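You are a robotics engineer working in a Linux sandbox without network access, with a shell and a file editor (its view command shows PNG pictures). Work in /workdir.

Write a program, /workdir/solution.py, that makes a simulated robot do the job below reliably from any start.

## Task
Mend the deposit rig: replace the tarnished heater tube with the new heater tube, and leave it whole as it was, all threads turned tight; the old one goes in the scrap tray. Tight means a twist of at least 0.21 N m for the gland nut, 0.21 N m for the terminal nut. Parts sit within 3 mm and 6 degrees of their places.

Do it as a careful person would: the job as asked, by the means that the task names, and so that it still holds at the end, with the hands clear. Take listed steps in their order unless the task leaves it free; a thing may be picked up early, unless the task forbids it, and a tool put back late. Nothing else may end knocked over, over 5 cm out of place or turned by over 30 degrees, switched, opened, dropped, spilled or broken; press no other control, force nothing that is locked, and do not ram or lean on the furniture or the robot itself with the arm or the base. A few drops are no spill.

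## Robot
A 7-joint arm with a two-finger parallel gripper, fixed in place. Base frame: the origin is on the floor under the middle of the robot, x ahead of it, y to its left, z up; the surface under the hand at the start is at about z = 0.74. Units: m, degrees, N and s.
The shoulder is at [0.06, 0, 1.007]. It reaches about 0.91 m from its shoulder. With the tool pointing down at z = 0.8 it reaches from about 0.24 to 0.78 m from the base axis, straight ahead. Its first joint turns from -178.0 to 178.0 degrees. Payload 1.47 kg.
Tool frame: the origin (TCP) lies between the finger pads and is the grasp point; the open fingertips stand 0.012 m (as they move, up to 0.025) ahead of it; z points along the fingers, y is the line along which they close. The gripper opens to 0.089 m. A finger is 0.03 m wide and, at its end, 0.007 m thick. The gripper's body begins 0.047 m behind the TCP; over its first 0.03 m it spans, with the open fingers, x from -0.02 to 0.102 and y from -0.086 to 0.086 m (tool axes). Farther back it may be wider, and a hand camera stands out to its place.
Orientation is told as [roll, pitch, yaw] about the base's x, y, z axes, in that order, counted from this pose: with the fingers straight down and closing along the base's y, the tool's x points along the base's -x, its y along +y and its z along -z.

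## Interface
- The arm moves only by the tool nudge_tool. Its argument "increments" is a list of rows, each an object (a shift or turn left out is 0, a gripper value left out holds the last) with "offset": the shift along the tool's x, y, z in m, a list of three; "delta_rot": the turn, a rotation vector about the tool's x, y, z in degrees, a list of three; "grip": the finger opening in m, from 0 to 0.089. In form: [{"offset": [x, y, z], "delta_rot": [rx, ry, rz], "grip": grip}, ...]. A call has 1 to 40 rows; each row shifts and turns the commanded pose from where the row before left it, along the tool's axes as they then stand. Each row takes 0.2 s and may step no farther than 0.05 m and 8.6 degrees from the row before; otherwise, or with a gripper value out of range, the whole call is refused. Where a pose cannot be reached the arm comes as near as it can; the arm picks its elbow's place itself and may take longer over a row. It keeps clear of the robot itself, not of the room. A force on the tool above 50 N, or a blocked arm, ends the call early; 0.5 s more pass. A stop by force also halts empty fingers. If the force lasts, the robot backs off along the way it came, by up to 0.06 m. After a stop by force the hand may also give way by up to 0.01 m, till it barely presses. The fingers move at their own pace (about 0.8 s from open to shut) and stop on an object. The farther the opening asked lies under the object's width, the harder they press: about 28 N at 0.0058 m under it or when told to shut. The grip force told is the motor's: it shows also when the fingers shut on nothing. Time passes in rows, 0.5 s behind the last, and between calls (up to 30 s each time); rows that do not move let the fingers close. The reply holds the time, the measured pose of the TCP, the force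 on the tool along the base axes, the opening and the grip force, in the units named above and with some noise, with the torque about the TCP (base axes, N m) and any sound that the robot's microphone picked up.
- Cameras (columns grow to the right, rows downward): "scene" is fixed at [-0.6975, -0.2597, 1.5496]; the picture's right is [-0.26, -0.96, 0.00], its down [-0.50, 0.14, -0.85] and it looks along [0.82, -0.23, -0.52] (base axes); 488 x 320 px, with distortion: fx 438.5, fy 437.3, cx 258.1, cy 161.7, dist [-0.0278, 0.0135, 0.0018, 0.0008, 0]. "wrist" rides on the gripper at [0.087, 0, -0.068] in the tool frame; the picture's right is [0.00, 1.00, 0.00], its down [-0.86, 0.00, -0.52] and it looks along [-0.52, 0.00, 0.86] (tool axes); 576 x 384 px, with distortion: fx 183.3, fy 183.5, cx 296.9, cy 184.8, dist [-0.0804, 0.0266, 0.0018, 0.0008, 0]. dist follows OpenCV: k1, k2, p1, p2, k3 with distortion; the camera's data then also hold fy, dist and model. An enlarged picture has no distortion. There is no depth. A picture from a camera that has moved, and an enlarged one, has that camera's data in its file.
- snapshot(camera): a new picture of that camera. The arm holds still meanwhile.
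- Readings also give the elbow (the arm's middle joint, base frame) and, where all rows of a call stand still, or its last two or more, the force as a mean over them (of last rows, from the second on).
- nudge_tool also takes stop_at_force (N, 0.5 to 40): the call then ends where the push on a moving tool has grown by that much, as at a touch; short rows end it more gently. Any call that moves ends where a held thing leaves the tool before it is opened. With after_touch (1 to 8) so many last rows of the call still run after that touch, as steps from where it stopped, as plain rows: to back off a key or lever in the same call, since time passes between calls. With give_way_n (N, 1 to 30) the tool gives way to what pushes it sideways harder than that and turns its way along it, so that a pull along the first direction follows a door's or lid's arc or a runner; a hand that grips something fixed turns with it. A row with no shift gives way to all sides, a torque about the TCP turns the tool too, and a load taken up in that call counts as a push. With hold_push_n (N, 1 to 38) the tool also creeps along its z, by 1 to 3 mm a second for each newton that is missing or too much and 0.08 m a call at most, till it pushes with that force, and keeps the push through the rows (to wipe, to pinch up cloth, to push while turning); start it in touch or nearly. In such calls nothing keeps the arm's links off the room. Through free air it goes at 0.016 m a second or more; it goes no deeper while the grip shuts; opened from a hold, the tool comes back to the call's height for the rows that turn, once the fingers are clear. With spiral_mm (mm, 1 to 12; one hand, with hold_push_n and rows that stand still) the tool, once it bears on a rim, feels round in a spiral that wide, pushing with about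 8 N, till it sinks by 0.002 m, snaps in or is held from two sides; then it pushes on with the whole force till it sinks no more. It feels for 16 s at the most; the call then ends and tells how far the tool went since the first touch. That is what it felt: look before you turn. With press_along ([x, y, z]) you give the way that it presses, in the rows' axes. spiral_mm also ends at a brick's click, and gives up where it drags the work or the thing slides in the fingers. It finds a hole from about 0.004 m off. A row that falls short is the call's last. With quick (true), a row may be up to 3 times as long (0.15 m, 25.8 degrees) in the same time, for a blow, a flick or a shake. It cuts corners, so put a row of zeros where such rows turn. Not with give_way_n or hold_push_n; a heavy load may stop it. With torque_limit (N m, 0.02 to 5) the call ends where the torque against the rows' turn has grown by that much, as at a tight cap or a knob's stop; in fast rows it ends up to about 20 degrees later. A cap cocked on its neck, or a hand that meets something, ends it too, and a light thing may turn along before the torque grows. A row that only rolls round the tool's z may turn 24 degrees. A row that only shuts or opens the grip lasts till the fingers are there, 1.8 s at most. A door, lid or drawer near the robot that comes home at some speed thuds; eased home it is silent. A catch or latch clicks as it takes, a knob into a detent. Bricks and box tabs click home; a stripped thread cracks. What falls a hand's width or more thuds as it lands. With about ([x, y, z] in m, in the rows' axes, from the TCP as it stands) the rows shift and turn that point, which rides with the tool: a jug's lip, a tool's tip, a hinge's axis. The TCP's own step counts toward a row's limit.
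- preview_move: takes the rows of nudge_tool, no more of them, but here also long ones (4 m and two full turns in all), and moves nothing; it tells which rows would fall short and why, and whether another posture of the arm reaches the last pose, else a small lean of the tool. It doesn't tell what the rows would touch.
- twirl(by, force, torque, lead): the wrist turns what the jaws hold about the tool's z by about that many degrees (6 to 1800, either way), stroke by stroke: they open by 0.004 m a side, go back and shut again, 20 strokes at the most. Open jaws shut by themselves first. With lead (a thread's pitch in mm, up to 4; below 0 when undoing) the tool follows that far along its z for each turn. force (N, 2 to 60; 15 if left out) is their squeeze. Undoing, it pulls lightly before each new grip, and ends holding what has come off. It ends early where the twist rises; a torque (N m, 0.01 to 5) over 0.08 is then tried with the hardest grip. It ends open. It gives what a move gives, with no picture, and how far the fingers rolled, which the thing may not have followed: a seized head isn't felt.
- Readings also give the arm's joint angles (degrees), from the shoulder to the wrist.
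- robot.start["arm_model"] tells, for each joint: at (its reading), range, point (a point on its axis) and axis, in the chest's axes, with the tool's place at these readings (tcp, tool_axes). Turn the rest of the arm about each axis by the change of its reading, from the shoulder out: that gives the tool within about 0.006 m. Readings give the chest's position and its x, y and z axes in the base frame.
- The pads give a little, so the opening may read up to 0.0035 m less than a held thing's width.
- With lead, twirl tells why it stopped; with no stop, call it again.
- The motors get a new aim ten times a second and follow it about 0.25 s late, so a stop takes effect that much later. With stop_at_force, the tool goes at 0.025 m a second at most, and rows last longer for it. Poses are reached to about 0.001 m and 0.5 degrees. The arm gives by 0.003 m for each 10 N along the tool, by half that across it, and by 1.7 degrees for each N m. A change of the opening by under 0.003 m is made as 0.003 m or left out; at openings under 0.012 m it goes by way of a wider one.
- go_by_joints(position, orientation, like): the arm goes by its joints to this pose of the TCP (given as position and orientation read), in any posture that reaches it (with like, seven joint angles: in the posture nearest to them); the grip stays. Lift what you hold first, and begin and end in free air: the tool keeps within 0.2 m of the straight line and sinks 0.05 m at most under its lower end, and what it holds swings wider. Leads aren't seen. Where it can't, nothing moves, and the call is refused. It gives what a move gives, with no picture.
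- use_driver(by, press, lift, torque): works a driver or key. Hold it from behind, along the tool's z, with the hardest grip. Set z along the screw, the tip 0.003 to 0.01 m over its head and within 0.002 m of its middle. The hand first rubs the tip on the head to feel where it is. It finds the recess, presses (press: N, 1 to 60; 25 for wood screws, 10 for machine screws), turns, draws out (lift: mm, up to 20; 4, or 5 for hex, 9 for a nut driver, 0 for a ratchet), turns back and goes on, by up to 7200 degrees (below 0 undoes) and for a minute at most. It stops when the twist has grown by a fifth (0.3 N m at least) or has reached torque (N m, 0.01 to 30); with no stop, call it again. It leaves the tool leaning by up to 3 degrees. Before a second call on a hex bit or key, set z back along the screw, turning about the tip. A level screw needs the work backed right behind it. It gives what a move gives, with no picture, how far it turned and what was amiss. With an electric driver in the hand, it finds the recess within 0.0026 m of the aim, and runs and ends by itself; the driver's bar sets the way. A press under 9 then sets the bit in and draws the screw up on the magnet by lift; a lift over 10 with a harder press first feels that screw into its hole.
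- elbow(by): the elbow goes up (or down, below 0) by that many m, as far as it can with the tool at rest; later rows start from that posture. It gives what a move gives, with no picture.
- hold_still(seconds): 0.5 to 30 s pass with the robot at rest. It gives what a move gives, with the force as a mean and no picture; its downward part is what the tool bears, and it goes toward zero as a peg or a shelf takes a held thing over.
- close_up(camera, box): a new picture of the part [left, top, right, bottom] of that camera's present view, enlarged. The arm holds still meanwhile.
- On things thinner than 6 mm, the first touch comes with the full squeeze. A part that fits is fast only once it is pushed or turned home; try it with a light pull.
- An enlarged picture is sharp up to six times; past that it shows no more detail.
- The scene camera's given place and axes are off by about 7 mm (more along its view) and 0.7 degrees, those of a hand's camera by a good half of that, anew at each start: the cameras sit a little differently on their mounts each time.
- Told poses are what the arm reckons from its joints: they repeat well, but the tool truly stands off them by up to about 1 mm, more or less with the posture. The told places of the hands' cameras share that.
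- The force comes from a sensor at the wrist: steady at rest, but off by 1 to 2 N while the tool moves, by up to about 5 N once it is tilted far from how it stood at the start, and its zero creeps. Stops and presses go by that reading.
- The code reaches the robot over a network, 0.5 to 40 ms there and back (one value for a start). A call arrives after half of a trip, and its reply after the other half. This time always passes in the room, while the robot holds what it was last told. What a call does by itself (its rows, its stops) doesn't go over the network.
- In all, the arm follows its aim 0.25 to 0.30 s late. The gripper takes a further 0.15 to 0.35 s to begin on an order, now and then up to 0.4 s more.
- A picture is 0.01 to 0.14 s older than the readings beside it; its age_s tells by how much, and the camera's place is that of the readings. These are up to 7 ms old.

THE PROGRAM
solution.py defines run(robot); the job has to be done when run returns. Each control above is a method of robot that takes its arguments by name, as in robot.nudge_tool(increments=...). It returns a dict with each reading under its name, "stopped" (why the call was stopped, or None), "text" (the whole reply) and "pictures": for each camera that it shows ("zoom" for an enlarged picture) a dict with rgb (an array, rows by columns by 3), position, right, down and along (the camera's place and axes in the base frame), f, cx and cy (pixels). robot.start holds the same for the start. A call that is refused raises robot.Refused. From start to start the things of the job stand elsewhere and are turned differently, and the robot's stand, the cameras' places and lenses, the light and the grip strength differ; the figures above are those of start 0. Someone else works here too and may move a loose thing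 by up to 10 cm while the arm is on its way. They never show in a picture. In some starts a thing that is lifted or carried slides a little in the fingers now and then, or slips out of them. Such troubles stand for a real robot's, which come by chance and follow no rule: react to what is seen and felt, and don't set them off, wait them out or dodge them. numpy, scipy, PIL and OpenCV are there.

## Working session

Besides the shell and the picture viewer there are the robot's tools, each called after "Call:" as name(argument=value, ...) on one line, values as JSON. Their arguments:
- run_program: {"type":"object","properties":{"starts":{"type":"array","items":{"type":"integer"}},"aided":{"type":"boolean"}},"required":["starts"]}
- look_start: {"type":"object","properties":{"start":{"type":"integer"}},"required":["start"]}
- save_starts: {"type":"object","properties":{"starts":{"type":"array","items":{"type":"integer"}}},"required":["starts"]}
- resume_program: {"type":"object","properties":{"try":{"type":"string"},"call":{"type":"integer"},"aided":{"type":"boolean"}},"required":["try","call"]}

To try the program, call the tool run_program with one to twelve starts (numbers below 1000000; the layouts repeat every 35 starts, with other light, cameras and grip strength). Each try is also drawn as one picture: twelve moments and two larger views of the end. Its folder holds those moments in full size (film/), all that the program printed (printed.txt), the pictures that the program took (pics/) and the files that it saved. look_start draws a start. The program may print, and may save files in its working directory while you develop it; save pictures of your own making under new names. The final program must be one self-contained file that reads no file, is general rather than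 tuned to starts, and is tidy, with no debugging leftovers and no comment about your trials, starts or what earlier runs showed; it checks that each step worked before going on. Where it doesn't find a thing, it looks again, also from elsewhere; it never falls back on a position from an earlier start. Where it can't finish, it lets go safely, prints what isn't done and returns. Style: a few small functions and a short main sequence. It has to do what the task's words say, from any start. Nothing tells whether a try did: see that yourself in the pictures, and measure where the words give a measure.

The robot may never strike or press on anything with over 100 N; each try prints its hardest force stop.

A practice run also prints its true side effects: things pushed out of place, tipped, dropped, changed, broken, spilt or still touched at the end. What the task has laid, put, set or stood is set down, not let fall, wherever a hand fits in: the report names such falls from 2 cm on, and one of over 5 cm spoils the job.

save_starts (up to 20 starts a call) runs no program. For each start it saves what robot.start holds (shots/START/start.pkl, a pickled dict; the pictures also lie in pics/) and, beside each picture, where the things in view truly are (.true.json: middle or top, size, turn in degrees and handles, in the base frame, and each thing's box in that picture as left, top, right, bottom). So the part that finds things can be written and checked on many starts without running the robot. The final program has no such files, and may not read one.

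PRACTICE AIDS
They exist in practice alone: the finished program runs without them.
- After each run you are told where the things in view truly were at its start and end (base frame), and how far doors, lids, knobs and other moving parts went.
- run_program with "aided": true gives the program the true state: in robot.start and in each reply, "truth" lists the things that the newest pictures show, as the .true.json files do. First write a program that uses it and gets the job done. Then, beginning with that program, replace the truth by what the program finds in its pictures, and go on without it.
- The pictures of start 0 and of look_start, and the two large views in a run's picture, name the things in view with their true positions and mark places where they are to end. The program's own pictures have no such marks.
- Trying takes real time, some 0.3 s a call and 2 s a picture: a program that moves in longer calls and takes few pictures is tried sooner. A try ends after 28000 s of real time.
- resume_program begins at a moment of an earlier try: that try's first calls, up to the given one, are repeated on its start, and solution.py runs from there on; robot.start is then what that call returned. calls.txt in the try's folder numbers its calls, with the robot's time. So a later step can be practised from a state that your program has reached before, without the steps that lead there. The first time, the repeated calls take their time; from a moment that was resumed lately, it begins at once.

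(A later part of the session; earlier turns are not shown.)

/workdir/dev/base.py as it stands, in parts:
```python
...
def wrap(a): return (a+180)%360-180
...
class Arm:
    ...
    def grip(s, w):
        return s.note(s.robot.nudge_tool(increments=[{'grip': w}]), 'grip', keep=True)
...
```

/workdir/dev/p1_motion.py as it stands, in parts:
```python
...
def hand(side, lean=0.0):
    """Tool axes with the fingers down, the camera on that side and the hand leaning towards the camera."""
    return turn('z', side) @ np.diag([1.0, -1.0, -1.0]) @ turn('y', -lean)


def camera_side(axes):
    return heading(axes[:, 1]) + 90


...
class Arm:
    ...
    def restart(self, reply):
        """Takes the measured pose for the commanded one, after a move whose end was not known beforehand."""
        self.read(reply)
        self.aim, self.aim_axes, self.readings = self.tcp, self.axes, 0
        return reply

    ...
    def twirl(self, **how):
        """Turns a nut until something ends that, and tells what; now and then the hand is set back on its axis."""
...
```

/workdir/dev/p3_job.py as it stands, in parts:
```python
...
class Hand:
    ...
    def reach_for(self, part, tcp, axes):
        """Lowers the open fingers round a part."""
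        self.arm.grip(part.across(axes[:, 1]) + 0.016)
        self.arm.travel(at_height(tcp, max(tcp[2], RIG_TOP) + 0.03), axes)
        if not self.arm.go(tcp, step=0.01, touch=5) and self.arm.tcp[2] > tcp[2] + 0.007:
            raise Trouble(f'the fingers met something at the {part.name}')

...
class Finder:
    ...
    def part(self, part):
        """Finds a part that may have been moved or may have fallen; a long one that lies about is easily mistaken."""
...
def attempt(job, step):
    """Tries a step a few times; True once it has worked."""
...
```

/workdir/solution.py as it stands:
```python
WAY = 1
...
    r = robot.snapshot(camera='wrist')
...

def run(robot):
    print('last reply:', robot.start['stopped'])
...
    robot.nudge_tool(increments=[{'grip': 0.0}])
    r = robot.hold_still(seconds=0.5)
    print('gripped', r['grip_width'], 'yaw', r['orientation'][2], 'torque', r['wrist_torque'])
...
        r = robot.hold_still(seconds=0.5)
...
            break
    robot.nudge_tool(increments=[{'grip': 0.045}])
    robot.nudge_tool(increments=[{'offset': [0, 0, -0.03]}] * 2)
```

Call:
resume_program(try="044_start28", call=300)

```text
start 28: the program ran to its end; ended at 1130 s after 10 calls; force stops 0; side effects: none; picture: runs/045_start28/film.png
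truly, at the start (base frame, m): new heater tube middle [0.554, 0.136, 0.824], turned -107.0 degrees; bus bar middle [0.715, 0.07, 0.895], turned 0.0 degrees; gland nut middle [0.66, 0.07, 0.867], turned 0.0 degrees; terminal nut middle [0.715, 0.07, 0.908], turned 0.0 degrees; tarnished heater tube middle [0.66, 0.07, 0.834], turned 0.0 degrees; tray top [0.7, -0.18, 0.744], turned -90.0 degrees; heater tube holder middle [0.561, 0.159, 0.762], turned -107.0 degrees
truly, at the end (base frame, m): new heater tube middle [0.66, 0.07, 0.835], turned -127.0 degrees; bus bar middle [0.52, -0.169, 0.745], turned 0.0 degrees; gland nut middle [0.66, 0.07, 0.867], turned -166.0 degrees; terminal nut middle [0.521, 0.04, 0.748], turned 123.0 degrees; tarnished heater tube middle [0.702, -0.182, 0.747], turned 0.0 degrees; tray top [0.7, -0.18, 0.744], turned -90.0 degrees; heater tube holder middle [0.561, 0.159, 0.762], turned -107.0 degrees; scrap tray middle [0.7, -0.18, 0.751], turned -90.0 degrees; leaflet middle [1.018, -0.062, 0.873], turned -104.0 degrees
last reply: the twist at the wrist rose to the torque asked for
gripped 0.0288 yaw 179.7 torque [-0.01, 0.06, 0.04]
0 yaw 179.5 torque z 0.2
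1 yaw 178.9 torque z 0.23
2 yaw 178.0 torque z 0.25
```

Call:
resume_program(try="044_start28", call=358)

```text
start 28: the program ran to its end; ended at 1390 s after 8 calls; force stops 0; side effects: none; picture: runs/046_start28/film.png
truly, at the start (base frame, m): new heater tube middle [0.554, 0.136, 0.824], turned -107.0 degrees; bus bar middle [0.715, 0.07, 0.895], turned 0.0 degrees; gland nut middle [0.66, 0.07, 0.867], turned 0.0 degrees; terminal nut middle [0.715, 0.07, 0.908], turned 0.0 degrees; tarnished heater tube middle [0.66, 0.07, 0.834], turned 0.0 degrees; tray top [0.7, -0.18, 0.744], turned -90.0 degrees; heater tube holder middle [0.561, 0.159, 0.762], turned -107.0 degrees
truly, at the end (base frame, m): new heater tube middle [0.66, 0.07, 0.835], turned -127.0 degrees; bus bar middle [0.715, 0.071, 0.895], turned 0.0 degrees; gland nut middle [0.66, 0.07, 0.867], turned -165.0 degrees; terminal nut middle [0.715, 0.07, 0.908], turned 146.0 degrees; tarnished heater tube middle [0.702, -0.182, 0.747], turned 0.0 degrees; tray top [0.7, -0.18, 0.744], turned -90.0 degrees; heater tube holder middle [0.561, 0.159, 0.762], turned -107.0 degrees; scrap tray middle [0.7, -0.18, 0.751], turned -90.0 degrees; leaflet middle [1.018, -0.062, 0.873], turned -104.0 degrees
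last reply: the twist at the wrist rose to the torque asked for
gripped 0.026 yaw -145.6 torque [0.17, 0.21, -0.03]
0 yaw -145.9 torque z 0.19
1 yaw -146.6 torque z 0.27
```

```bash
cd /workdir && cp dev/solution_final_v10.py solution.py && md5sum solution.py
```

```text
fff995feed2dfc3e78d3ccddf483bb32  solution.py
```

```bash
cd /workdir && cmp solution.py dev/solution_final_v10.py && cat > dev/x_twist.py <<'EOF'
WAY = 1
def gland(robot):
    r = robot.snapshot(camera='wrist')
    t = r.get('truth')
    items = t if isinstance(t, list) else [t]
    return [i for i in items if 'gland' in str(i)]

def run(robot):
    print('last reply:', robot.start['stopped'])
    print(str(gland(robot))[:600])
    robot.nudge_tool(increments=[{'grip': 0.0}])
    r = robot.hold_still(seconds=0.5)
    print('gripped', r['grip_width'], 'yaw', r['orientation'][2], 'torque', r['wrist_torque'])
    for k in range(14):
        robot.nudge_tool(increments=[{'delta_rot': [0, 0, WAY * 0.8]}])
        r = robot.hold_still(seconds=0.5)
        g = gland(robot)
        turn = [{k: v for k, v in i.items() if 'turn' in k} for i in g if isinstance(i, dict)]
        print(k, 'yaw', r['orientation'][2], 'torque z', r['wrist_torque'][2], turn)
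        if abs(r['wrist_torque'][2]) >= 0.42:
            break
    robot.nudge_tool(increments=[{'grip': 0.045}])
    robot.nudge_tool(increments=[{'offset': [0, 0, -0.03]}] * 2)
EOF
cp dev/x_twist.py solution.py
```

```text
(no output)
```

Call:
resume_program(try="044_start28", call=300, aided=true)

```text
start 28: the program ran to its end; ended at 1150 s after 47 calls; force stops 0; side effects: none; picture: runs/047_start28/film.png
truly, at the start (base frame, m): new heater tube middle [0.554, 0.136, 0.824], turned -107.0 degrees; bus bar middle [0.715, 0.07, 0.895], turned 0.0 degrees; gland nut middle [0.66, 0.07, 0.867], turned 0.0 degrees; terminal nut middle [0.715, 0.07, 0.908], turned 0.0 degrees; tarnished heater tube middle [0.66, 0.07, 0.834], turned 0.0 degrees; tray top [0.7, -0.18, 0.744], turned -90.0 degrees; heater tube holder middle [0.561, 0.159, 0.762], turned -107.0 degrees
truly, at the end (base frame, m): new heater tube middle [0.66, 0.07, 0.835], turned -127.0 degrees; bus bar middle [0.52, -0.169, 0.745], turned 0.0 degrees; gland nut middle [0.66, 0.07, 0.867], turned -173.0 degrees; terminal nut middle [0.521, 0.04, 0.748], turned 123.0 degrees; tarnished heater tube middle [0.702, -0.182, 0.747], turned 0.0 degrees; tray top [0.7, -0.18, 0.744], turned -90.0 degrees; heater tube holder middle [0.561, 0.159, 0.762], turned -107.0 degrees; scrap tray middle [0.7, -0.18, 0.751], turned -90.0 degrees; leaflet middle [1.018, -0.062, 0.873], turned -104.0 degrees
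last reply: the twist at the wrist rose to the torque asked for
[{'name': 'gland nut', 'centre': [0.66, 0.07, 0.867], 'size': [0.03, 0.03, 0.025], 'yaw': -165.0, 'tilt': 0, 'foot_top_z': [0.855, 0.88]}]
gripped 0.0288 yaw 179.7 torque [-0.04, 0.06, 0.01]
0 yaw 179.4 torque z 0.2 [{}]
1 yaw 178.6 torque z 0.27 [{}]
2 yaw 177.9 torque z 0.17 [{}]
3 yaw 177.1 torque z 0.27 [{}]
4 yaw 176.3 torque z 0.27 [{}]
5 yaw 175.5 torque z 0.25 [{}]
6 yaw 174.7 torque z 0.3 [{}]
7 yaw 173.9 torque z 0.27 [{}]
8 yaw 173.2 torque z 0.29 [{}]
9 yaw 172.1 torque z 0.3 [{}]
10 yaw 171.6 torque z 0.28 [{}]
11 yaw 170.5 torque z 0.29 [{}]
12 yaw 170.0 torque z 0.29 [{}]
13 yaw 169.0 torque z 0.34 [{}]
```

```bash
cd /workdir && sed 's/^WAY = 1/WAY = -1/' dev/x_twist.py > solution.py
```

```text
(no output)
```

Call:
resume_program(try="044_start28", call=300, aided=true)

```text
start 28: the program ran to its end; ended at 1150 s after 47 calls; force stops 0; side effects: none; picture: runs/048_start28/film.png
truly, at the start (base frame, m): new heater tube middle [0.554, 0.136, 0.824], turned -107.0 degrees; bus bar middle [0.715, 0.07, 0.895], turned 0.0 degrees; gland nut middle [0.66, 0.07, 0.867], turned 0.0 degrees; terminal nut middle [0.715, 0.07, 0.908], turned 0.0 degrees; tarnished heater tube middle [0.66, 0.07, 0.834], turned 0.0 degrees; tray top [0.7, -0.18, 0.744], turned -90.0 degrees; heater tube holder middle [0.561, 0.159, 0.762], turned -107.0 degrees
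truly, at the end (base frame, m): new heater tube middle [0.66, 0.07, 0.835], turned -127.0 degrees; bus bar middle [0.52, -0.169, 0.745], turned 0.0 degrees; gland nut middle [0.66, 0.07, 0.867], turned -154.0 degrees; terminal nut middle [0.521, 0.04, 0.748], turned 123.0 degrees; tarnished heater tube middle [0.702, -0.182, 0.747], turned 0.0 degrees; tray top [0.7, -0.18, 0.744], turned -90.0 degrees; heater tube holder middle [0.561, 0.159, 0.762], turned -107.0 degrees; scrap tray middle [0.7, -0.18, 0.751], turned -90.0 degrees; leaflet middle [1.018, -0.062, 0.873], turned -104.0 degrees
last reply: the twist at the wrist rose to the torque asked for
[{'name': 'gland nut', 'centre': [0.66, 0.07, 0.867], 'size': [0.03, 0.03, 0.025], 'yaw': -165.0, 'tilt': 0, 'foot_top_z': [0.855, 0.88]}]
gripped 0.0288 yaw 179.7 torque [-0.08, 0.05, 0.03]
0 yaw -179.8 torque z -0.02 [{}]
1 yaw -178.9 torque z -0.09 [{}]
2 yaw -178.0 torque z -0.03 [{}]
3 yaw -177.1 torque z -0.06 [{}]
4 yaw -176.5 torque z -0.03 [{}]
5 yaw -175.6 torque z -0.04 [{}]
6 yaw -174.7 torque z -0.04 [{}]
7 yaw -174.1 torque z -0.03 [{}]
8 yaw -173.2 torque z -0.01 [{}]
9 yaw -172.2 torque z -0.04 [{}]
10 yaw -171.6 torque z -0.1 [{}]
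11 yaw -170.7 torque z -0.01 [{}]
12 yaw -170.0 torque z -0.01 [{}]
13 yaw -169.1 torque z -0.01 [{}]
```

```bash
cd /workdir && cp dev/solution_final_v10.py solution.py && md5sum solution.py
```

```text
fff995feed2dfc3e78d3ccddf483bb32  solution.py
```

```bash
cd /workdir
cat > dev/x_twist.py <<'EOF'
import numpy as np
WAY = 1
NAME = 'gland nut'
STEP = 3.0
def yaw(robot):
    r = robot.snapshot(camera='wrist')
    return [(i['yaw'], i['centre'][2]) for i in r['truth'] if i['name'] == NAME]

def torque(robot, n=8):
    rs = [robot.hold_still(seconds=0.5) for _ in range(n)]
    t = [r['wrist_torque'][2] for r in rs]
    return round(float(np.mean(t)), 3), round(float(np.std(t)), 3), rs[-1]['orientation'][2]

def run(robot):
    print('last reply:', robot.start['text'][:900])
    print('open', torque(robot), yaw(robot))
    robot.nudge_tool(increments=[{'grip': 0.0}])
    print('gripped', torque(robot))
    for k in range(45):
        r = robot.nudge_tool(increments=[{'delta_rot': [0, 0, WAY * (STEP if k > 2 else 1.0)]}])
        t = torque(robot)
        print(k, t, yaw(robot), r['stopped'], {k: v for k, v in r.items() if 'sound' in k})
        if abs(t[0]) >= 1.2:
            break
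    robot.nudge_tool(increments=[{'grip': 0.045}])
    robot.nudge_tool(increments=[{'offset': [0, 0, -0.03]}] * 2)
EOF
cp dev/x_twist.py solution.py
```

```text
(no output)
```

Call:
resume_program(try="044_start28", call=300, aided=true)

```text
start 28: the program ran to its end; ended at 1542 s after 470 calls; force stops 0; side effects: none; picture: runs/049_start28/film.png
truly, at the start (base frame, m): new heater tube middle [0.554, 0.136, 0.824], turned -107.0 degrees; bus bar middle [0.715, 0.07, 0.895], turned 0.0 degrees; gland nut middle [0.66, 0.07, 0.867], turned 0.0 degrees; terminal nut middle [0.715, 0.07, 0.908], turned 0.0 degrees; tarnished heater tube middle [0.66, 0.07, 0.834], turned 0.0 degrees; tray top [0.7, -0.18, 0.744], turned -90.0 degrees; heater tube holder middle [0.561, 0.159, 0.762], turned -107.0 degrees
truly, at the end (base frame, m): new heater tube middle [0.66, 0.07, 0.835], turned -127.0 degrees; bus bar middle [0.52, -0.169, 0.745], turned 0.0 degrees; gland nut middle [0.66, 0.07, 0.867], turned -174.0 degrees; terminal nut middle [0.521, 0.04, 0.748], turned 123.0 degrees; tarnished heater tube middle [0.702, -0.182, 0.747], turned 0.0 degrees; tray top [0.7, -0.18, 0.744], turned -90.0 degrees; heater tube holder middle [0.561, 0.159, 0.762], turned -107.0 degrees; scrap tray middle [0.7, -0.18, 0.751], turned -90.0 degrees; leaflet middle [1.018, -0.062, 0.873], turned -104.0 degrees
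.007]
chest axes: [[1.0, 0.0, 0.0], [0.0, 1.0, 0.0], [0.0, 0.0, 1.0]]
fingers rolled: 233.0
strokes: 4
stopped: the twist at the wrist rose to the torque asked for
open (0.013, 0.004, 179.7) [(-165.0, 0.867)]
gripped (0.031, 0.017, 179.7)
0 (0.179, 0.035, 179.0) [(-165.0, 0.867)] None {}
1 (0.181, 0.036, 178.0) [(-166.0, 0.867)] None {}
2 (0.205, 0.037, 177.1) [(-167.0, 0.867)] None {}
3 (0.206, 0.04, 174.1) [(-168.0, 0.867)] None {}
4 (0.218, 0.042, 171.2) [(-169.0, 0.867)] None {}
5 (0.216, 0.012, 168.1) [(-170.0, 0.867)] None {}
6 (0.191, 0.037, 164.9) [(-170.0, 0.867)] None {}
7 (0.196, 0.033, 162.0) [(-170.0, 0.867)] None {}
8 (0.155, 0.044, 158.9) [(-170.0, 0.867)] None {}
9 (0.141, 0.051, 156.0) [(-170.0, 0.867)] None {}
10 (0.096, 0.05, 152.9) [(-170.0, 0.867)] None {}
11 (0.044, 0.056, 149.6) [(-170.0, 0.867)] None {}
12 (-0.011, 0.05, 146.9) [(-170.0, 0.867)] None {}
13 (0.129, 0.057, 144.1) [(-170.0, 0.867)] None {}
14 (0.196, 0.068, 141.2) [(-171.0, 0.867)] None {}
15 (0.206, 0.071, 138.0) [(-172.0, 0.867)] None {}
16 (0.18, 0.075, 135.1) [(-172.0, 0.867)] None {}
17 (0.161, 0.032, 132.1) [(-173.0, 0.867)] None {}
18 (0.161, 0.073, 129.0) [(-173.0, 0.867)] None {}
19 (0.125, 0.084, 125.7) [(-173.0, 0.867)] None {}
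20 (0.071, 0.103, 122.9) [(-173.0, 0.867)] None {}
21 (0.046, 0.08, 119.8) [(-173.0, 0.867)] None {}
22 (-0.006, 0.033, 116.8) [(-172.0, 0.867)] None {}
23 (0.028, 0.07, 113.7) [(-172.0, 0.867)] None {}
24 (0.239, 0.033, 111.1) [(-173.0, 0.867)] None {}
25 (0.242, 0.041, 108.1) [(-173.0, 0.867)] None {}
26 (0.231, 0.043, 105.2) [(-174.0, 0.867)] None {}
27 (0.166, 0.06, 102.2) [(-174.0, 0.867)] None {}
28 (0.133, 0.045, 99.1) [(-174.0, 0.867)] None {}
29 (0.109, 0.046, 95.7) [(-174.0, 0.867)] None {}
30 (0.075, 0.051, 92.7) [(-174.0, 0.867)] None {}
31 (0.073, 0.033, 89.9) [(-174.0, 0.867)] None {}
32 (0.02, 0.063, 86.7) [(-174.0, 0.867)] None {}
33 (-0.049, 0.02, 83.7) [(-173.0, 0.867)] None {}
34 (0.173, 0.048, 81.0) [(-173.0, 0.867)] None {}
35 (0.246, 0.059, 78.2) [(-174.0, 0.867)] None {}
36 (0.212, 0.088, 75.1) [(-174.0, 0.867)] None {}
37 (0.165, 0.046, 72.0) [(-175.0, 0.867)] None {}
38 (0.144, 0.053, 69.1) [(-175.0, 0.867)] None {}
39 (0.094, 0.079, 66.0) [(-175.0, 0.867)] None {}
40 (0.04, 0.075, 62.9) [(-175.0, 0.867)] None {}
41 (0.026, 0.063, 59.7) [(-175.0, 0.867)] None {}
42 (-0.01, 0.07, 56.5) [(-175.0, 0.867)] None {}
43 (-0.052, 0.055, 53.9) [(-174.0, 0.867)] None {}
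44 (0.095, 0.059, 50.8) [(-174.0, 0.867)] None {}
```

```bash
cd /workdir && sed "s/^NAME = .*/NAME = 'terminal nut'/" dev/x_twist.py > solution.py
```

```text
(no output)
```

Call:
resume_program(try="044_start28", call=358, aided=true)

```text
start 28: the program ran to its end; ended at 1804 s after 470 calls; force stops 0; side effects: none; picture: runs/050_start28/film.png
truly, at the start (base frame, m): new heater tube middle [0.554, 0.136, 0.824], turned -107.0 degrees; bus bar middle [0.715, 0.07, 0.895], turned 0.0 degrees; gland nut middle [0.66, 0.07, 0.867], turned 0.0 degrees; terminal nut middle [0.715, 0.07, 0.908], turned 0.0 degrees; tarnished heater tube middle [0.66, 0.07, 0.834], turned 0.0 degrees; tray top [0.7, -0.18, 0.744], turned -90.0 degrees; heater tube holder middle [0.561, 0.159, 0.762], turned -107.0 degrees
truly, at the end (base frame, m): new heater tube middle [0.66, 0.07, 0.835], turned -127.0 degrees; bus bar middle [0.715, 0.071, 0.895], turned 0.0 degrees; gland nut middle [0.66, 0.07, 0.867], turned -165.0 degrees; terminal nut middle [0.715, 0.07, 0.908], turned 138.0 degrees; tarnished heater tube middle [0.702, -0.182, 0.747], turned 0.0 degrees; tray top [0.7, -0.18, 0.744], turned -90.0 degrees; heater tube holder middle [0.561, 0.159, 0.762], turned -107.0 degrees; scrap tray middle [0.7, -0.18, 0.751], turned -90.0 degrees; leaflet middle [1.018, -0.062, 0.873], turned -104.0 degrees
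001, 0.0001, 1.007]
chest axes: [[1.0, 0.0, 0.0], [0.0, 1.0, 0.0], [0.0, 0.0, 1.0]]
fingers rolled: 381.0
strokes: 5
stopped: the twist at the wrist rose to the torque asked for
open (0.025, 0.005, -145.5) [(147.0, 0.908)]
gripped (-0.026, 0.111, -145.6)
0 (0.098, 0.056, -146.5) [(146.0, 0.908)] None {}
1 (0.19, 0.079, -147.3) [(146.0, 0.908)] None {}
2 (0.205, 0.119, -148.3) [(146.0, 0.908)] None {}
3 (0.28, 0.128, -151.1) [(144.0, 0.908)] None {}
4 (0.255, 0.065, -154.1) [(143.0, 0.908)] None {}
5 (0.231, 0.1, -157.2) [(143.0, 0.908)] None {}
6 (0.171, 0.093, -160.0) [(142.0, 0.908)] None {}
7 (0.238, 0.087, -163.1) [(142.0, 0.908)] None {}
8 (0.164, 0.119, -166.2) [(142.0, 0.908)] None {}
9 (0.09, 0.115, -169.4) [(142.0, 0.908)] None {}
10 (0.158, 0.107, -172.3) [(142.0, 0.908)] None {}
11 (0.081, 0.12, -175.2) [(141.0, 0.908)] None {}
12 (0.036, 0.073, -178.3) [(141.0, 0.908)] None {}
13 (-0.009, 0.088, 178.6) [(141.0, 0.908)] None {}
14 (0.014, 0.079, 175.4) [(141.0, 0.908)] None {}
15 (-0.114, 0.094, 172.6) [(142.0, 0.908)] None {}
16 (-0.062, 0.095, 169.5) [(142.0, 0.908)] None {}
17 (-0.077, 0.088, 166.3) [(142.0, 0.908)] None {}
18 (0.135, 0.067, 163.6) [(142.0, 0.908)] None {}
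19 (0.247, 0.08, 161.0) [(141.0, 0.908)] None {}
20 (0.22, 0.057, 157.8) [(141.0, 0.908)] None {}
21 (0.2, 0.071, 155.0) [(140.0, 0.908)] None {}
22 (0.141, 0.096, 151.7) [(140.0, 0.908)] None {}
23 (0.141, 0.125, 148.8) [(140.0, 0.908)] None {}
24 (0.1, 0.092, 145.8) [(140.0, 0.908)] None {}
25 (0.087, 0.077, 142.7) [(140.0, 0.908)] None {}
26 (0.007, 0.073, 139.5) [(140.0, 0.908)] None {}
27 (0.009, 0.112, 136.5) [(140.0, 0.908)] None {}
28 (0.039, 0.081, 133.3) [(140.0, 0.908)] None {}
29 (-0.017, 0.089, 130.3) [(140.0, 0.908)] None {}
30 (-0.095, 0.062, 127.3) [(140.0, 0.908)] None {}
31 (0.003, 0.033, 124.2) [(140.0, 0.908)] None {}
32 (-0.255, 0.046, 121.4) [(141.0, 0.908)] None {}
33 (0.043, 0.051, 118.6) [(141.0, 0.908)] None {}
34 (0.247, 0.055, 115.8) [(141.0, 0.908)] None {}
35 (0.282, 0.057, 112.9) [(140.0, 0.908)] None {}
36 (0.261, 0.076, 110.0) [(139.0, 0.908)] None {}
37 (0.184, 0.077, 106.9) [(139.0, 0.908)] None {}
38 (0.189, 0.075, 103.9) [(139.0, 0.908)] None {}
39 (0.179, 0.063, 100.9) [(139.0, 0.908)] None {}
40 (0.129, 0.079, 97.7) [(138.0, 0.908)] None {}
41 (0.104, 0.069, 94.6) [(138.0, 0.908)] None {}
42 (0.044, 0.049, 91.5) [(138.0, 0.908)] None {}
43 (-0.001, 0.053, 88.5) [(138.0, 0.908)] None {}
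44 (-0.038, 0.077, 85.3) [(138.0, 0.908)] None {}
```

```bash
cd /workdir && cp dev/solution_final_v10.py solution.py && md5sum solution.py && sed -n 44,52p runs/044_start28/calls.txt && sed -n 82,89p runs/044_start28/calls.txt
```

```text
fff995feed2dfc3e78d3ccddf483bb32  solution.py
44 76.2 s nudge_tool
45 77.2 s hold_still
46 77.2 s close_up
47 78.9 s nudge_tool
48 79.7 s nudge_tool
49 81.4 s nudge_tool
50 133.4 s twirl
51 134.1 s nudge_tool
52 185.4 s twirl
82 333.9 s nudge_tool
83 334.9 s hold_still
84 334.9 s close_up
85 336.3 s nudge_tool
86 337.0 s nudge_tool
87 339.8 s nudge_tool
88 400.4 s twirl
89 401.1 s nudge_tool
```

```bash
cd /workdir
cat > dev/x_curve.py <<'EOF'
import numpy as np
NAME, LEAD = 'terminal nut', 1.25
def yaw(robot):
    r = robot.snapshot(camera='wrist')
    return [(i['yaw'], i['centre'][2]) for i in r['truth'] if i['name'] == NAME]

def torque(robot, n=5):
    rs = [robot.hold_still(seconds=0.5) for _ in range(n)]
    t = [r['wrist_torque'][2] for r in rs]
    return round(float(np.mean(t)), 3), round(float(np.std(t)), 3), rs[-1]['orientation'][2]

def roll(robot, by):
    robot.nudge_tool(increments=[{'delta_rot': [0, 0, by]}])
    t = torque(robot)
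    print(by, t, yaw(robot))
    return t[0]

def twirl(robot, **how):
    r = robot.twirl(**how)
    print(how, '->', r['stopped'], '|', [l for l in r['text'].split('\n') if 'roll' in l or 'strok' in l or 'sound' in l or 'crack' in l], yaw(robot))

def run(robot):
    print('open', torque(robot), yaw(robot))
    robot.nudge_tool(increments=[{'grip': 0.0}])
    print('gripped', torque(robot))
    for by in (-1, -1, -1, -2, -3, -6, -8, -8, -15, -15):
        roll(robot, by)
    for by in (8, 8, 8, 4, 4, 4, 4, 4, 4, 4, 4, 4, 4):
        roll(robot, by)
    robot.nudge_tool(increments=[{'grip': 0.045}])
    for t in (0.3, 0.3, 0.4, 0.5):
        twirl(robot, by=-100, force=20, lead=-LEAD)
        twirl(robot, by=600, force=20, lead=LEAD, torque=t)
    for t in (0.6, 0.8, 1.0, 1.5):
        twirl(robot, by=200, force=20, lead=LEAD, torque=t)
    robot.nudge_tool(increments=[{'grip': 0.045}])
    robot.nudge_tool(increments=[{'offset': [0, 0, -0.03]}] * 2)
EOF
cp dev/x_curve.py solution.py
```

```text
(no output)
```

Call:
resume_program(try="044_start28", call=49, aided=true)

```text
start 28: the program ran to its end; ended at 458 s after 200 calls; force stops 0; side effects: none; picture: runs/051_start28/film.png
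truly, at the start (base frame, m): new heater tube middle [0.554, 0.136, 0.824], turned -107.0 degrees; bus bar middle [0.715, 0.07, 0.895], turned 0.0 degrees; gland nut middle [0.66, 0.07, 0.867], turned 0.0 degrees; terminal nut middle [0.715, 0.07, 0.908], turned 0.0 degrees; tarnished heater tube middle [0.66, 0.07, 0.834], turned 0.0 degrees; tray top [0.7, -0.18, 0.744], turned -90.0 degrees; heater tube holder middle [0.561, 0.159, 0.762], turned -107.0 degrees
truly, at the end (base frame, m): new heater tube middle [0.554, 0.136, 0.824], turned -107.0 degrees; bus bar middle [0.715, 0.07, 0.895], turned 0.0 degrees; gland nut middle [0.66, 0.07, 0.867], turned 0.0 degrees; terminal nut middle [0.715, 0.07, 0.908], turned -21.0 degrees; tarnished heater tube middle [0.66, 0.07, 0.834], turned 0.0 degrees; tray top [0.7, -0.18, 0.744], turned -90.0 degrees; heater tube holder middle [0.561, 0.159, 0.762], turned -107.0 degrees; scrap tray middle [0.7, -0.18, 0.751], turned -90.0 degrees; leaflet middle [1.018, -0.062, 0.873], turned -104.0 degrees
75.4) [(5.0, 0.908)]
-3 (-0.032, 0.018, -172.3) [(8.0, 0.908)]
-6 (0.016, 0.008, -166.4) [(14.0, 0.908)]
-8 (0.026, 0.005, -158.2) [(22.0, 0.909)]
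-8 (0.026, 0.005, -150.3) [(30.0, 0.909)]
-15 (0.03, 0.0, -135.4) [(45.0, 0.909)]
-15 (0.028, 0.004, -120.3) [(60.0, 0.909)]
8 (0.026, 0.005, -128.0) [(52.0, 0.909)]
8 (0.036, 0.008, -136.2) [(44.0, 0.909)]
8 (0.002, 0.004, -144.1) [(36.0, 0.909)]
4 (0.02, 0.006, -148.3) [(32.0, 0.909)]
4 (0.008, 0.004, -152.0) [(28.0, 0.909)]
4 (0.0, 0.0, -156.4) [(24.0, 0.909)]
4 (-0.004, 0.005, -160.2) [(20.0, 0.909)]
4 (0.02, 0.006, -164.3) [(16.0, 0.909)]
4 (0.04, 0.0, -168.0) [(12.0, 0.908)]
4 (0.066, 0.023, -172.0) [(8.0, 0.908)]
4 (0.116, 0.029, -176.0) [(4.0, 0.908)]
4 (0.14, 0.028, -179.9) [(0.0, 0.908)]
4 (0.118, 0.062, 176.0) [(-2.0, 0.908)]
{'by': -100, 'force': 20, 'lead': -1.25} -> None | ['fingers rolled: -100.0', 'strokes: 3'] [(99.0, 0.909)]
{'by': 600, 'force': 20, 'lead': 1.25, 'torque': 0.3} -> the twist at the wrist rose to the torque asked for | ['fingers rolled: 125.0', 'strokes: 3'] [(-11.0, 0.908)]
{'by': -100, 'force': 20, 'lead': -1.25} -> None | ['fingers rolled: -100.0', 'strokes: 3'] [(90.0, 0.909)]
{'by': 600, 'force': 20, 'lead': 1.25, 'torque': 0.3} -> the twist at the wrist rose to the torque asked for | ['fingers rolled: 85.0', 'strokes: 3'] [(-10.0, 0.908)]
{'by': -100, 'force': 20, 'lead': -1.25} -> None | ['fingers rolled: -100.0', 'strokes: 3'] [(91.0, 0.909)]
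{'by': 600, 'force': 20, 'lead': 1.25, 'torque': 0.4} -> the twist at the wrist rose to the torque asked for | ['fingers rolled: 85.0', 'strokes: 3'] [(-14.0, 0.908)]
{'by': -100, 'force': 20, 'lead': -1.25} -> None | ['fingers rolled: -100.0', 'strokes: 3'] [(87.0, 0.909)]
{'by': 600, 'force': 20, 'lead': 1.25, 'torque': 0.5} -> the twist at the wrist rose to the torque asked for | ['fingers rolled: 85.0', 'strokes: 3'] [(-18.0, 0.908)]
{'by': 200, 'force': 20, 'lead': 1.25, 'torque': 0.6} -> None | ['fingers rolled: 200.0', 'strokes: 4'] [(-19.0, 0.908)]
{'by': 200, 'force': 20, 'lead': 1.25, 'torque': 0.8} -> None | ['fingers rolled: 200.0', 'strokes: 3'] [(-20.0, 0.908)]
{'by': 200, 'force': 20, 'lead': 1.25, 'torque': 1.0} -> it turns too hard, or the strokes slip, at about 0.69 N m | ['fingers rolled: 159.0', 'strokes: 4', 'stopped: it turns too hard, or the strokes slip, at about 0.69 N m'] [(-21.0, 0.908)]
{'by': 200, 'force': 20, 'lead': 1.25, 'torque': 1.5} -> None | ['fingers rolled: 200.0', 'strokes: 5'] [(-21.0, 0.908)]
```

```bash
cd /workdir && sed "s/^NAME, LEAD = .*/NAME, LEAD = 'gland nut', 1.5/" dev/x_curve.py > solution.py
```

```text
(no output)
```

Call:
resume_program(try="044_start28", call=87, aided=true)

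```text
start 28: the program ran to its end; ended at 515 s after 200 calls; force stops 1, the hardest at 50 N; side effects: none; picture: runs/052_start28/film.png
truly, at the start (base frame, m): new heater tube middle [0.554, 0.136, 0.824], turned -107.0 degrees; bus bar middle [0.715, 0.07, 0.895], turned 0.0 degrees; gland nut middle [0.66, 0.07, 0.867], turned 0.0 degrees; terminal nut middle [0.715, 0.07, 0.908], turned 0.0 degrees; tarnished heater tube middle [0.66, 0.07, 0.834], turned 0.0 degrees; tray top [0.7, -0.18, 0.744], turned -90.0 degrees; heater tube holder middle [0.561, 0.159, 0.762], turned -107.0 degrees
truly, at the end (base frame, m): new heater tube middle [0.554, 0.136, 0.824], turned -107.0 degrees; bus bar middle [0.671, 0.033, 0.755], turned -18.0 degrees; gland nut middle [0.66, 0.07, 0.868], turned 107.0 degrees; terminal nut middle [0.521, 0.04, 0.748], turned 123.0 degrees; tarnished heater tube middle [0.66, 0.07, 0.835], turned 2.0 degrees; tray top [0.7, -0.18, 0.744], turned -90.0 degrees; heater tube holder middle [0.561, 0.159, 0.762], turned -107.0 degrees; scrap tray middle [0.7, -0.18, 0.751], turned -90.0 degrees; leaflet middle [1.018, -0.062, 0.873], turned -104.0 degrees
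0, 0.868)]
-6 (-0.002, 0.004, -167.7) [(104.0, 0.868)]
-8 (-0.008, 0.004, -159.6) [(104.0, 0.868)]
-8 (-0.008, 0.004, -151.7) [(104.0, 0.868)]
-15 (-0.008, 0.004, -136.4) [(104.0, 0.868)]
-15 (0.0, 0.0, -121.9) [(104.0, 0.868)]
8 (-0.002, 0.004, -129.6) [(104.0, 0.868)]
8 (0.0, 0.0, -137.6) [(104.0, 0.868)]
8 (-0.002, 0.004, -145.5) [(104.0, 0.868)]
4 (-0.002, 0.004, -149.5) [(104.0, 0.868)]
4 (-0.006, 0.005, -153.6) [(104.0, 0.868)]
4 (-0.004, 0.005, -157.5) [(104.0, 0.868)]
4 (-0.006, 0.005, -161.6) [(104.0, 0.868)]
4 (0.0, 0.0, -165.7) [(104.0, 0.868)]
4 (-0.01, 0.0, -169.5) [(104.0, 0.868)]
4 (-0.01, 0.0, -173.3) [(104.0, 0.868)]
4 (-0.004, 0.005, -177.4) [(104.0, 0.868)]
4 (-0.004, 0.005, 178.5) [(104.0, 0.868)]
4 (0.0, 0.0, 174.4) [(104.0, 0.868)]
{'by': -100, 'force': 20, 'lead': -1.5} -> the jaws are shut, and hold nothing | ['fingers rolled: 0.0', 'strokes: 0'] [(106.0, 0.868)]
{'by': 600, 'force': 20, 'lead': 1.5, 'torque': 0.3} -> the jaws are shut, and hold nothing | ['fingers rolled: 0.0', 'strokes: 0'] [(106.0, 0.868)]
{'by': -100, 'force': 20, 'lead': -1.5} -> the jaws are shut, and hold nothing | ['fingers rolled: 0.0', 'strokes: 0'] [(106.0, 0.868)]
{'by': 600, 'force': 20, 'lead': 1.5, 'torque': 0.3} -> the jaws are shut, and hold nothing | ['fingers rolled: 0.0', 'strokes: 0'] [(106.0, 0.868)]
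{'by': -100, 'force': 20, 'lead': -1.5} -> the jaws are shut, and hold nothing | ['fingers rolled: 0.0', 'strokes: 0'] [(106.0, 0.868)]
{'by': 600, 'force': 20, 'lead': 1.5, 'torque': 0.4} -> the jaws are shut, and hold nothing | ['fingers rolled: 0.0', 'strokes: 0'] [(106.0, 0.868)]
{'by': -100, 'force': 20, 'lead': -1.5} -> the jaws are shut, and hold nothing | ['fingers rolled: 0.0', 'strokes: 0'] [(106.0, 0.868)]
{'by': 600, 'force': 20, 'lead': 1.5, 'torque': 0.5} -> the jaws are shut, and hold nothing | ['fingers rolled: 0.0', 'strokes: 0'] [(106.0, 0.868)]
{'by': 200, 'force': 20, 'lead': 1.5, 'torque': 0.6} -> the jaws are shut, and hold nothing | ['fingers rolled: 0.0', 'strokes: 0'] [(106.0, 0.868)]
{'by': 200, 'force': 20, 'lead': 1.5, 'torque': 0.8} -> the jaws are shut, and hold nothing | ['fingers rolled: 0.0', 'strokes: 0'] [(106.0, 0.868)]
{'by': 200, 'force': 20, 'lead': 1.5, 'torque': 1.0} -> the jaws are shut, and hold nothing | ['fingers rolled: 0.0', 'strokes: 0'] [(106.0, 0.868)]
{'by': 200, 'force': 20, 'lead': 1.5, 'torque': 1.5} -> the jaws are shut, and hold nothing | ['fingers rolled: 0.0', 'strokes: 0'] [(106.0, 0.868)]
```

```bash
cd /workdir && cp dev/solution_final_v10.py solution.py && md5sum solution.py
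```

```text
fff995feed2dfc3e78d3ccddf483bb32  solution.py
```

```bash
cd /workdir && md5sum solution.py && echo "== 051" && head -8 runs/051_start28/printed.txt && echo "== 052" && head -8 runs/052_start28/printed.txt && diff <(head -87 runs/052_start28/calls.txt) <(head -87 runs/044_start28/calls.txt) | head -30; sed -n 84,90p runs/052_start28/calls.txt
```

```text
fff995feed2dfc3e78d3ccddf483bb32  solution.py
== 051
open (0.004, 0.005, 179.7) [(0.0, 0.908)]
gripped (0.012, 0.019, 179.7)
-1 (-0.084, 0.027, -179.4) [(1.0, 0.908)]
-1 (-0.076, 0.033, -178.5) [(2.0, 0.908)]
-1 (-0.096, 0.048, -177.4) [(3.0, 0.908)]
-2 (-0.08, 0.044, -175.4) [(5.0, 0.908)]
-3 (-0.032, 0.018, -172.3) [(8.0, 0.908)]
-6 (0.016, 0.008, -166.4) [(14.0, 0.908)]
== 052
open (0.068, 0.007, 178.5) [(104.0, 0.868)]
gripped (0.0, 0.0, 178.6)
-1 (0.002, 0.004, 179.4) [(104.0, 0.868)]
-1 (-0.002, 0.004, -179.6) [(104.0, 0.868)]
-1 (-0.002, 0.004, -178.8) [(104.0, 0.868)]
-2 (0.0, 0.0, -176.6) [(104.0, 0.868)]
-3 (-0.01, 0.0, -173.5) [(104.0, 0.868)]
-6 (-0.002, 0.004, -167.7) [(104.0, 0.868)]
74,87c74,87
< 74 320.4 s nudge_tool
< 75 321.4 s hold_still
< 76 322.7 s nudge_tool
< 77 323.9 s nudge_tool
< 78 324.6 s nudge_tool
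< 79 325.6 s hold_still
< 80 325.8 s close_up
< 81 334.2 s nudge_tool
< 82 335.3 s nudge_tool
< 83 336.3 s hold_still
< 84 336.4 s close_up
< 85 337.7 s nudge_tool
< 86 338.4 s nudge_tool
< 87 339.4 s nudge_tool
---
> 74 319.1 s nudge_tool
> 75 320.1 s hold_still
> 76 321.4 s nudge_tool
> 77 322.6 s nudge_tool
> 78 323.4 s nudge_tool
> 79 324.4 s hold_still
> 80 324.5 s close_up
> 81 333.0 s nudge_tool
> 82 333.9 s nudge_tool
> 83 334.9 s hold_still
> 84 334.9 s close_up
> 85 336.3 s nudge_tool
> 86 337.0 s nudge_tool
> 87 339.8 s nudge_tool
84 336.4 s close_up
85 337.7 s nudge_tool
86 338.4 s nudge_tool
87 339.4 s nudge_tool
88 340.4 s hold_still
89 341.5 s hold_still
90 342.5 s hold_still
```

View /workdir/runs/052_start28/film.png

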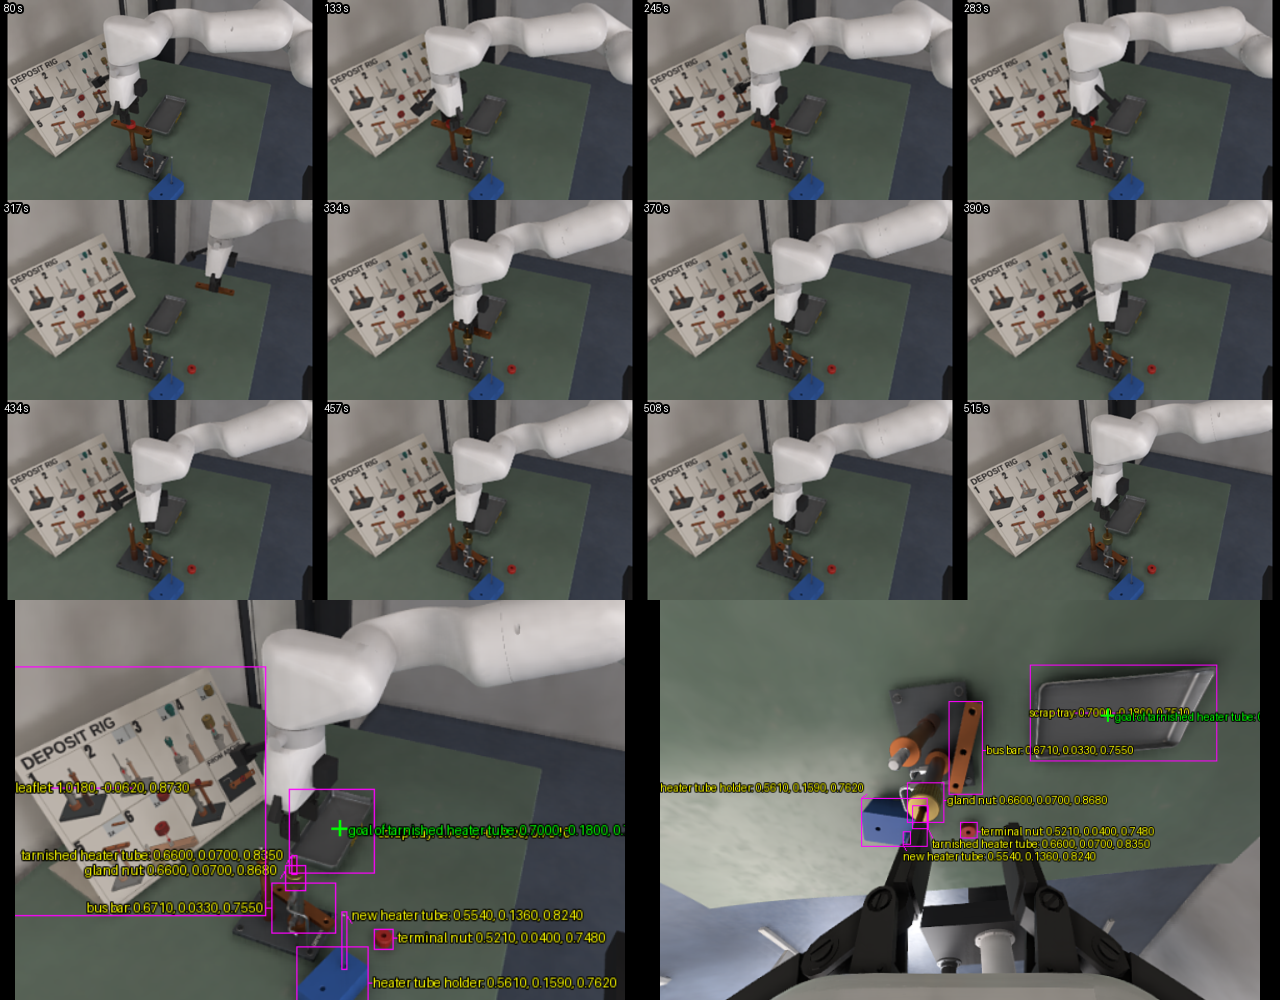

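```bash
cd /workdir/dev && cat build.py && cat > x_tight.py <<'EOF'


def _yaw(job, part):
    r = job.arm.robot.snapshot(camera='wrist')
    return [i['yaw'] for i in r['truth'] if i['name'] == part.name][0]


def _torque(job, n=5):
    return float(np.mean([job.arm.robot.hold_still(seconds=0.5)['wrist_torque'][2] for _ in range(n)]))


def _probe(job, part):
    arm, robot = job.arm, job.arm.robot
    job.hand.reach_for(part, part.place + part.hold * UP, hand(job.bench.yaw))
    start, y0 = arm.aim, _yaw(job, part)
    out = open('tight.txt', 'a')

    def twirl(tag, **how):
        r = arm.restart(robot.twirl(force=20, **how))
        rolled = [l for l in r['text'].split('\n') if 'roll' in l or 'sound' in l or 'crack' in l]
        print(part.name, tag, how, 'yaw', wrap(_yaw(job, part) - y0), r['stopped'], rolled, file=out, flush=True)

    twirl('loose', by=-35, lead=-part.pitch)
    arm.go(start, hand(camera_side(arm.aim_axes)), touch=5)
    zero = _torque(job, 3)
    arm.grip(0.0)
    curve, y = [], wrap(_yaw(job, part) - y0)
    arm.restart(robot.nudge_tool(increments=[{'delta_rot': [0, 0, float(np.clip(y - 20, 0.1, 23))]}]))
    for k in range(10):
        arm.restart(robot.nudge_tool(increments=[{'delta_rot': [0, 0, 4]}]))
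        t = _torque(job) - zero
        curve.append((wrap(_yaw(job, part) - y0), round(t, 3)))
    print(part.name, 'force', arm.reply['grasp_force'], 'curve', curve, file=out, flush=True)
    arm.grip(0.045)
    for k in range(2):
        twirl('loose', by=-100, lead=-part.pitch)
        twirl('t3', by=600, lead=part.pitch, torque=0.3)
    twirl('t5a', by=60, lead=part.pitch, torque=0.5)
    twirl('t5b', by=60, lead=part.pitch, torque=0.5)
    twirl('max', by=120, lead=part.pitch, torque=1.0)
    arm.go(start, hand(camera_side(arm.aim_axes)), touch=5)
    arm.grip(0.045)
    arm.go(start + 0.06 * UP)


def run(robot):
    job = Job(robot)
    bench = job.bench
    attempt(job, job.survey)
    job.find.part(bench.nut)
    _probe(job, bench.nut)
    attempt(job, partial(job.take_off, bench.nut))
    attempt(job, partial(job.take_off, bench.bar))
    job.find.part(bench.gland)
    _probe(job, bench.gland)
EOF
python build.py final x_tight.py && cd .. && python -c "import solution" && tail -5 solution.py
```

```text
import sys,re
mode=sys.argv[1] if len(sys.argv)>1 else 'dev'
src=''.join(open(f'/workdir/dev/{n}.py').read() for n in ('p1_motion','p2_vision','p3_job'))
if mode=='final':
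    src=''.join(l for l in src.splitlines(True) if not l.rstrip().endswith('# DEV'))
for extra in sys.argv[2:]: src+=open(extra).read()
open('/workdir/solution.py','w').write(src)
    _probe(job, bench.nut)
    attempt(job, partial(job.take_off, bench.nut))
    attempt(job, partial(job.take_off, bench.bar))
    job.find.part(bench.gland)
    _probe(job, bench.gland)
```

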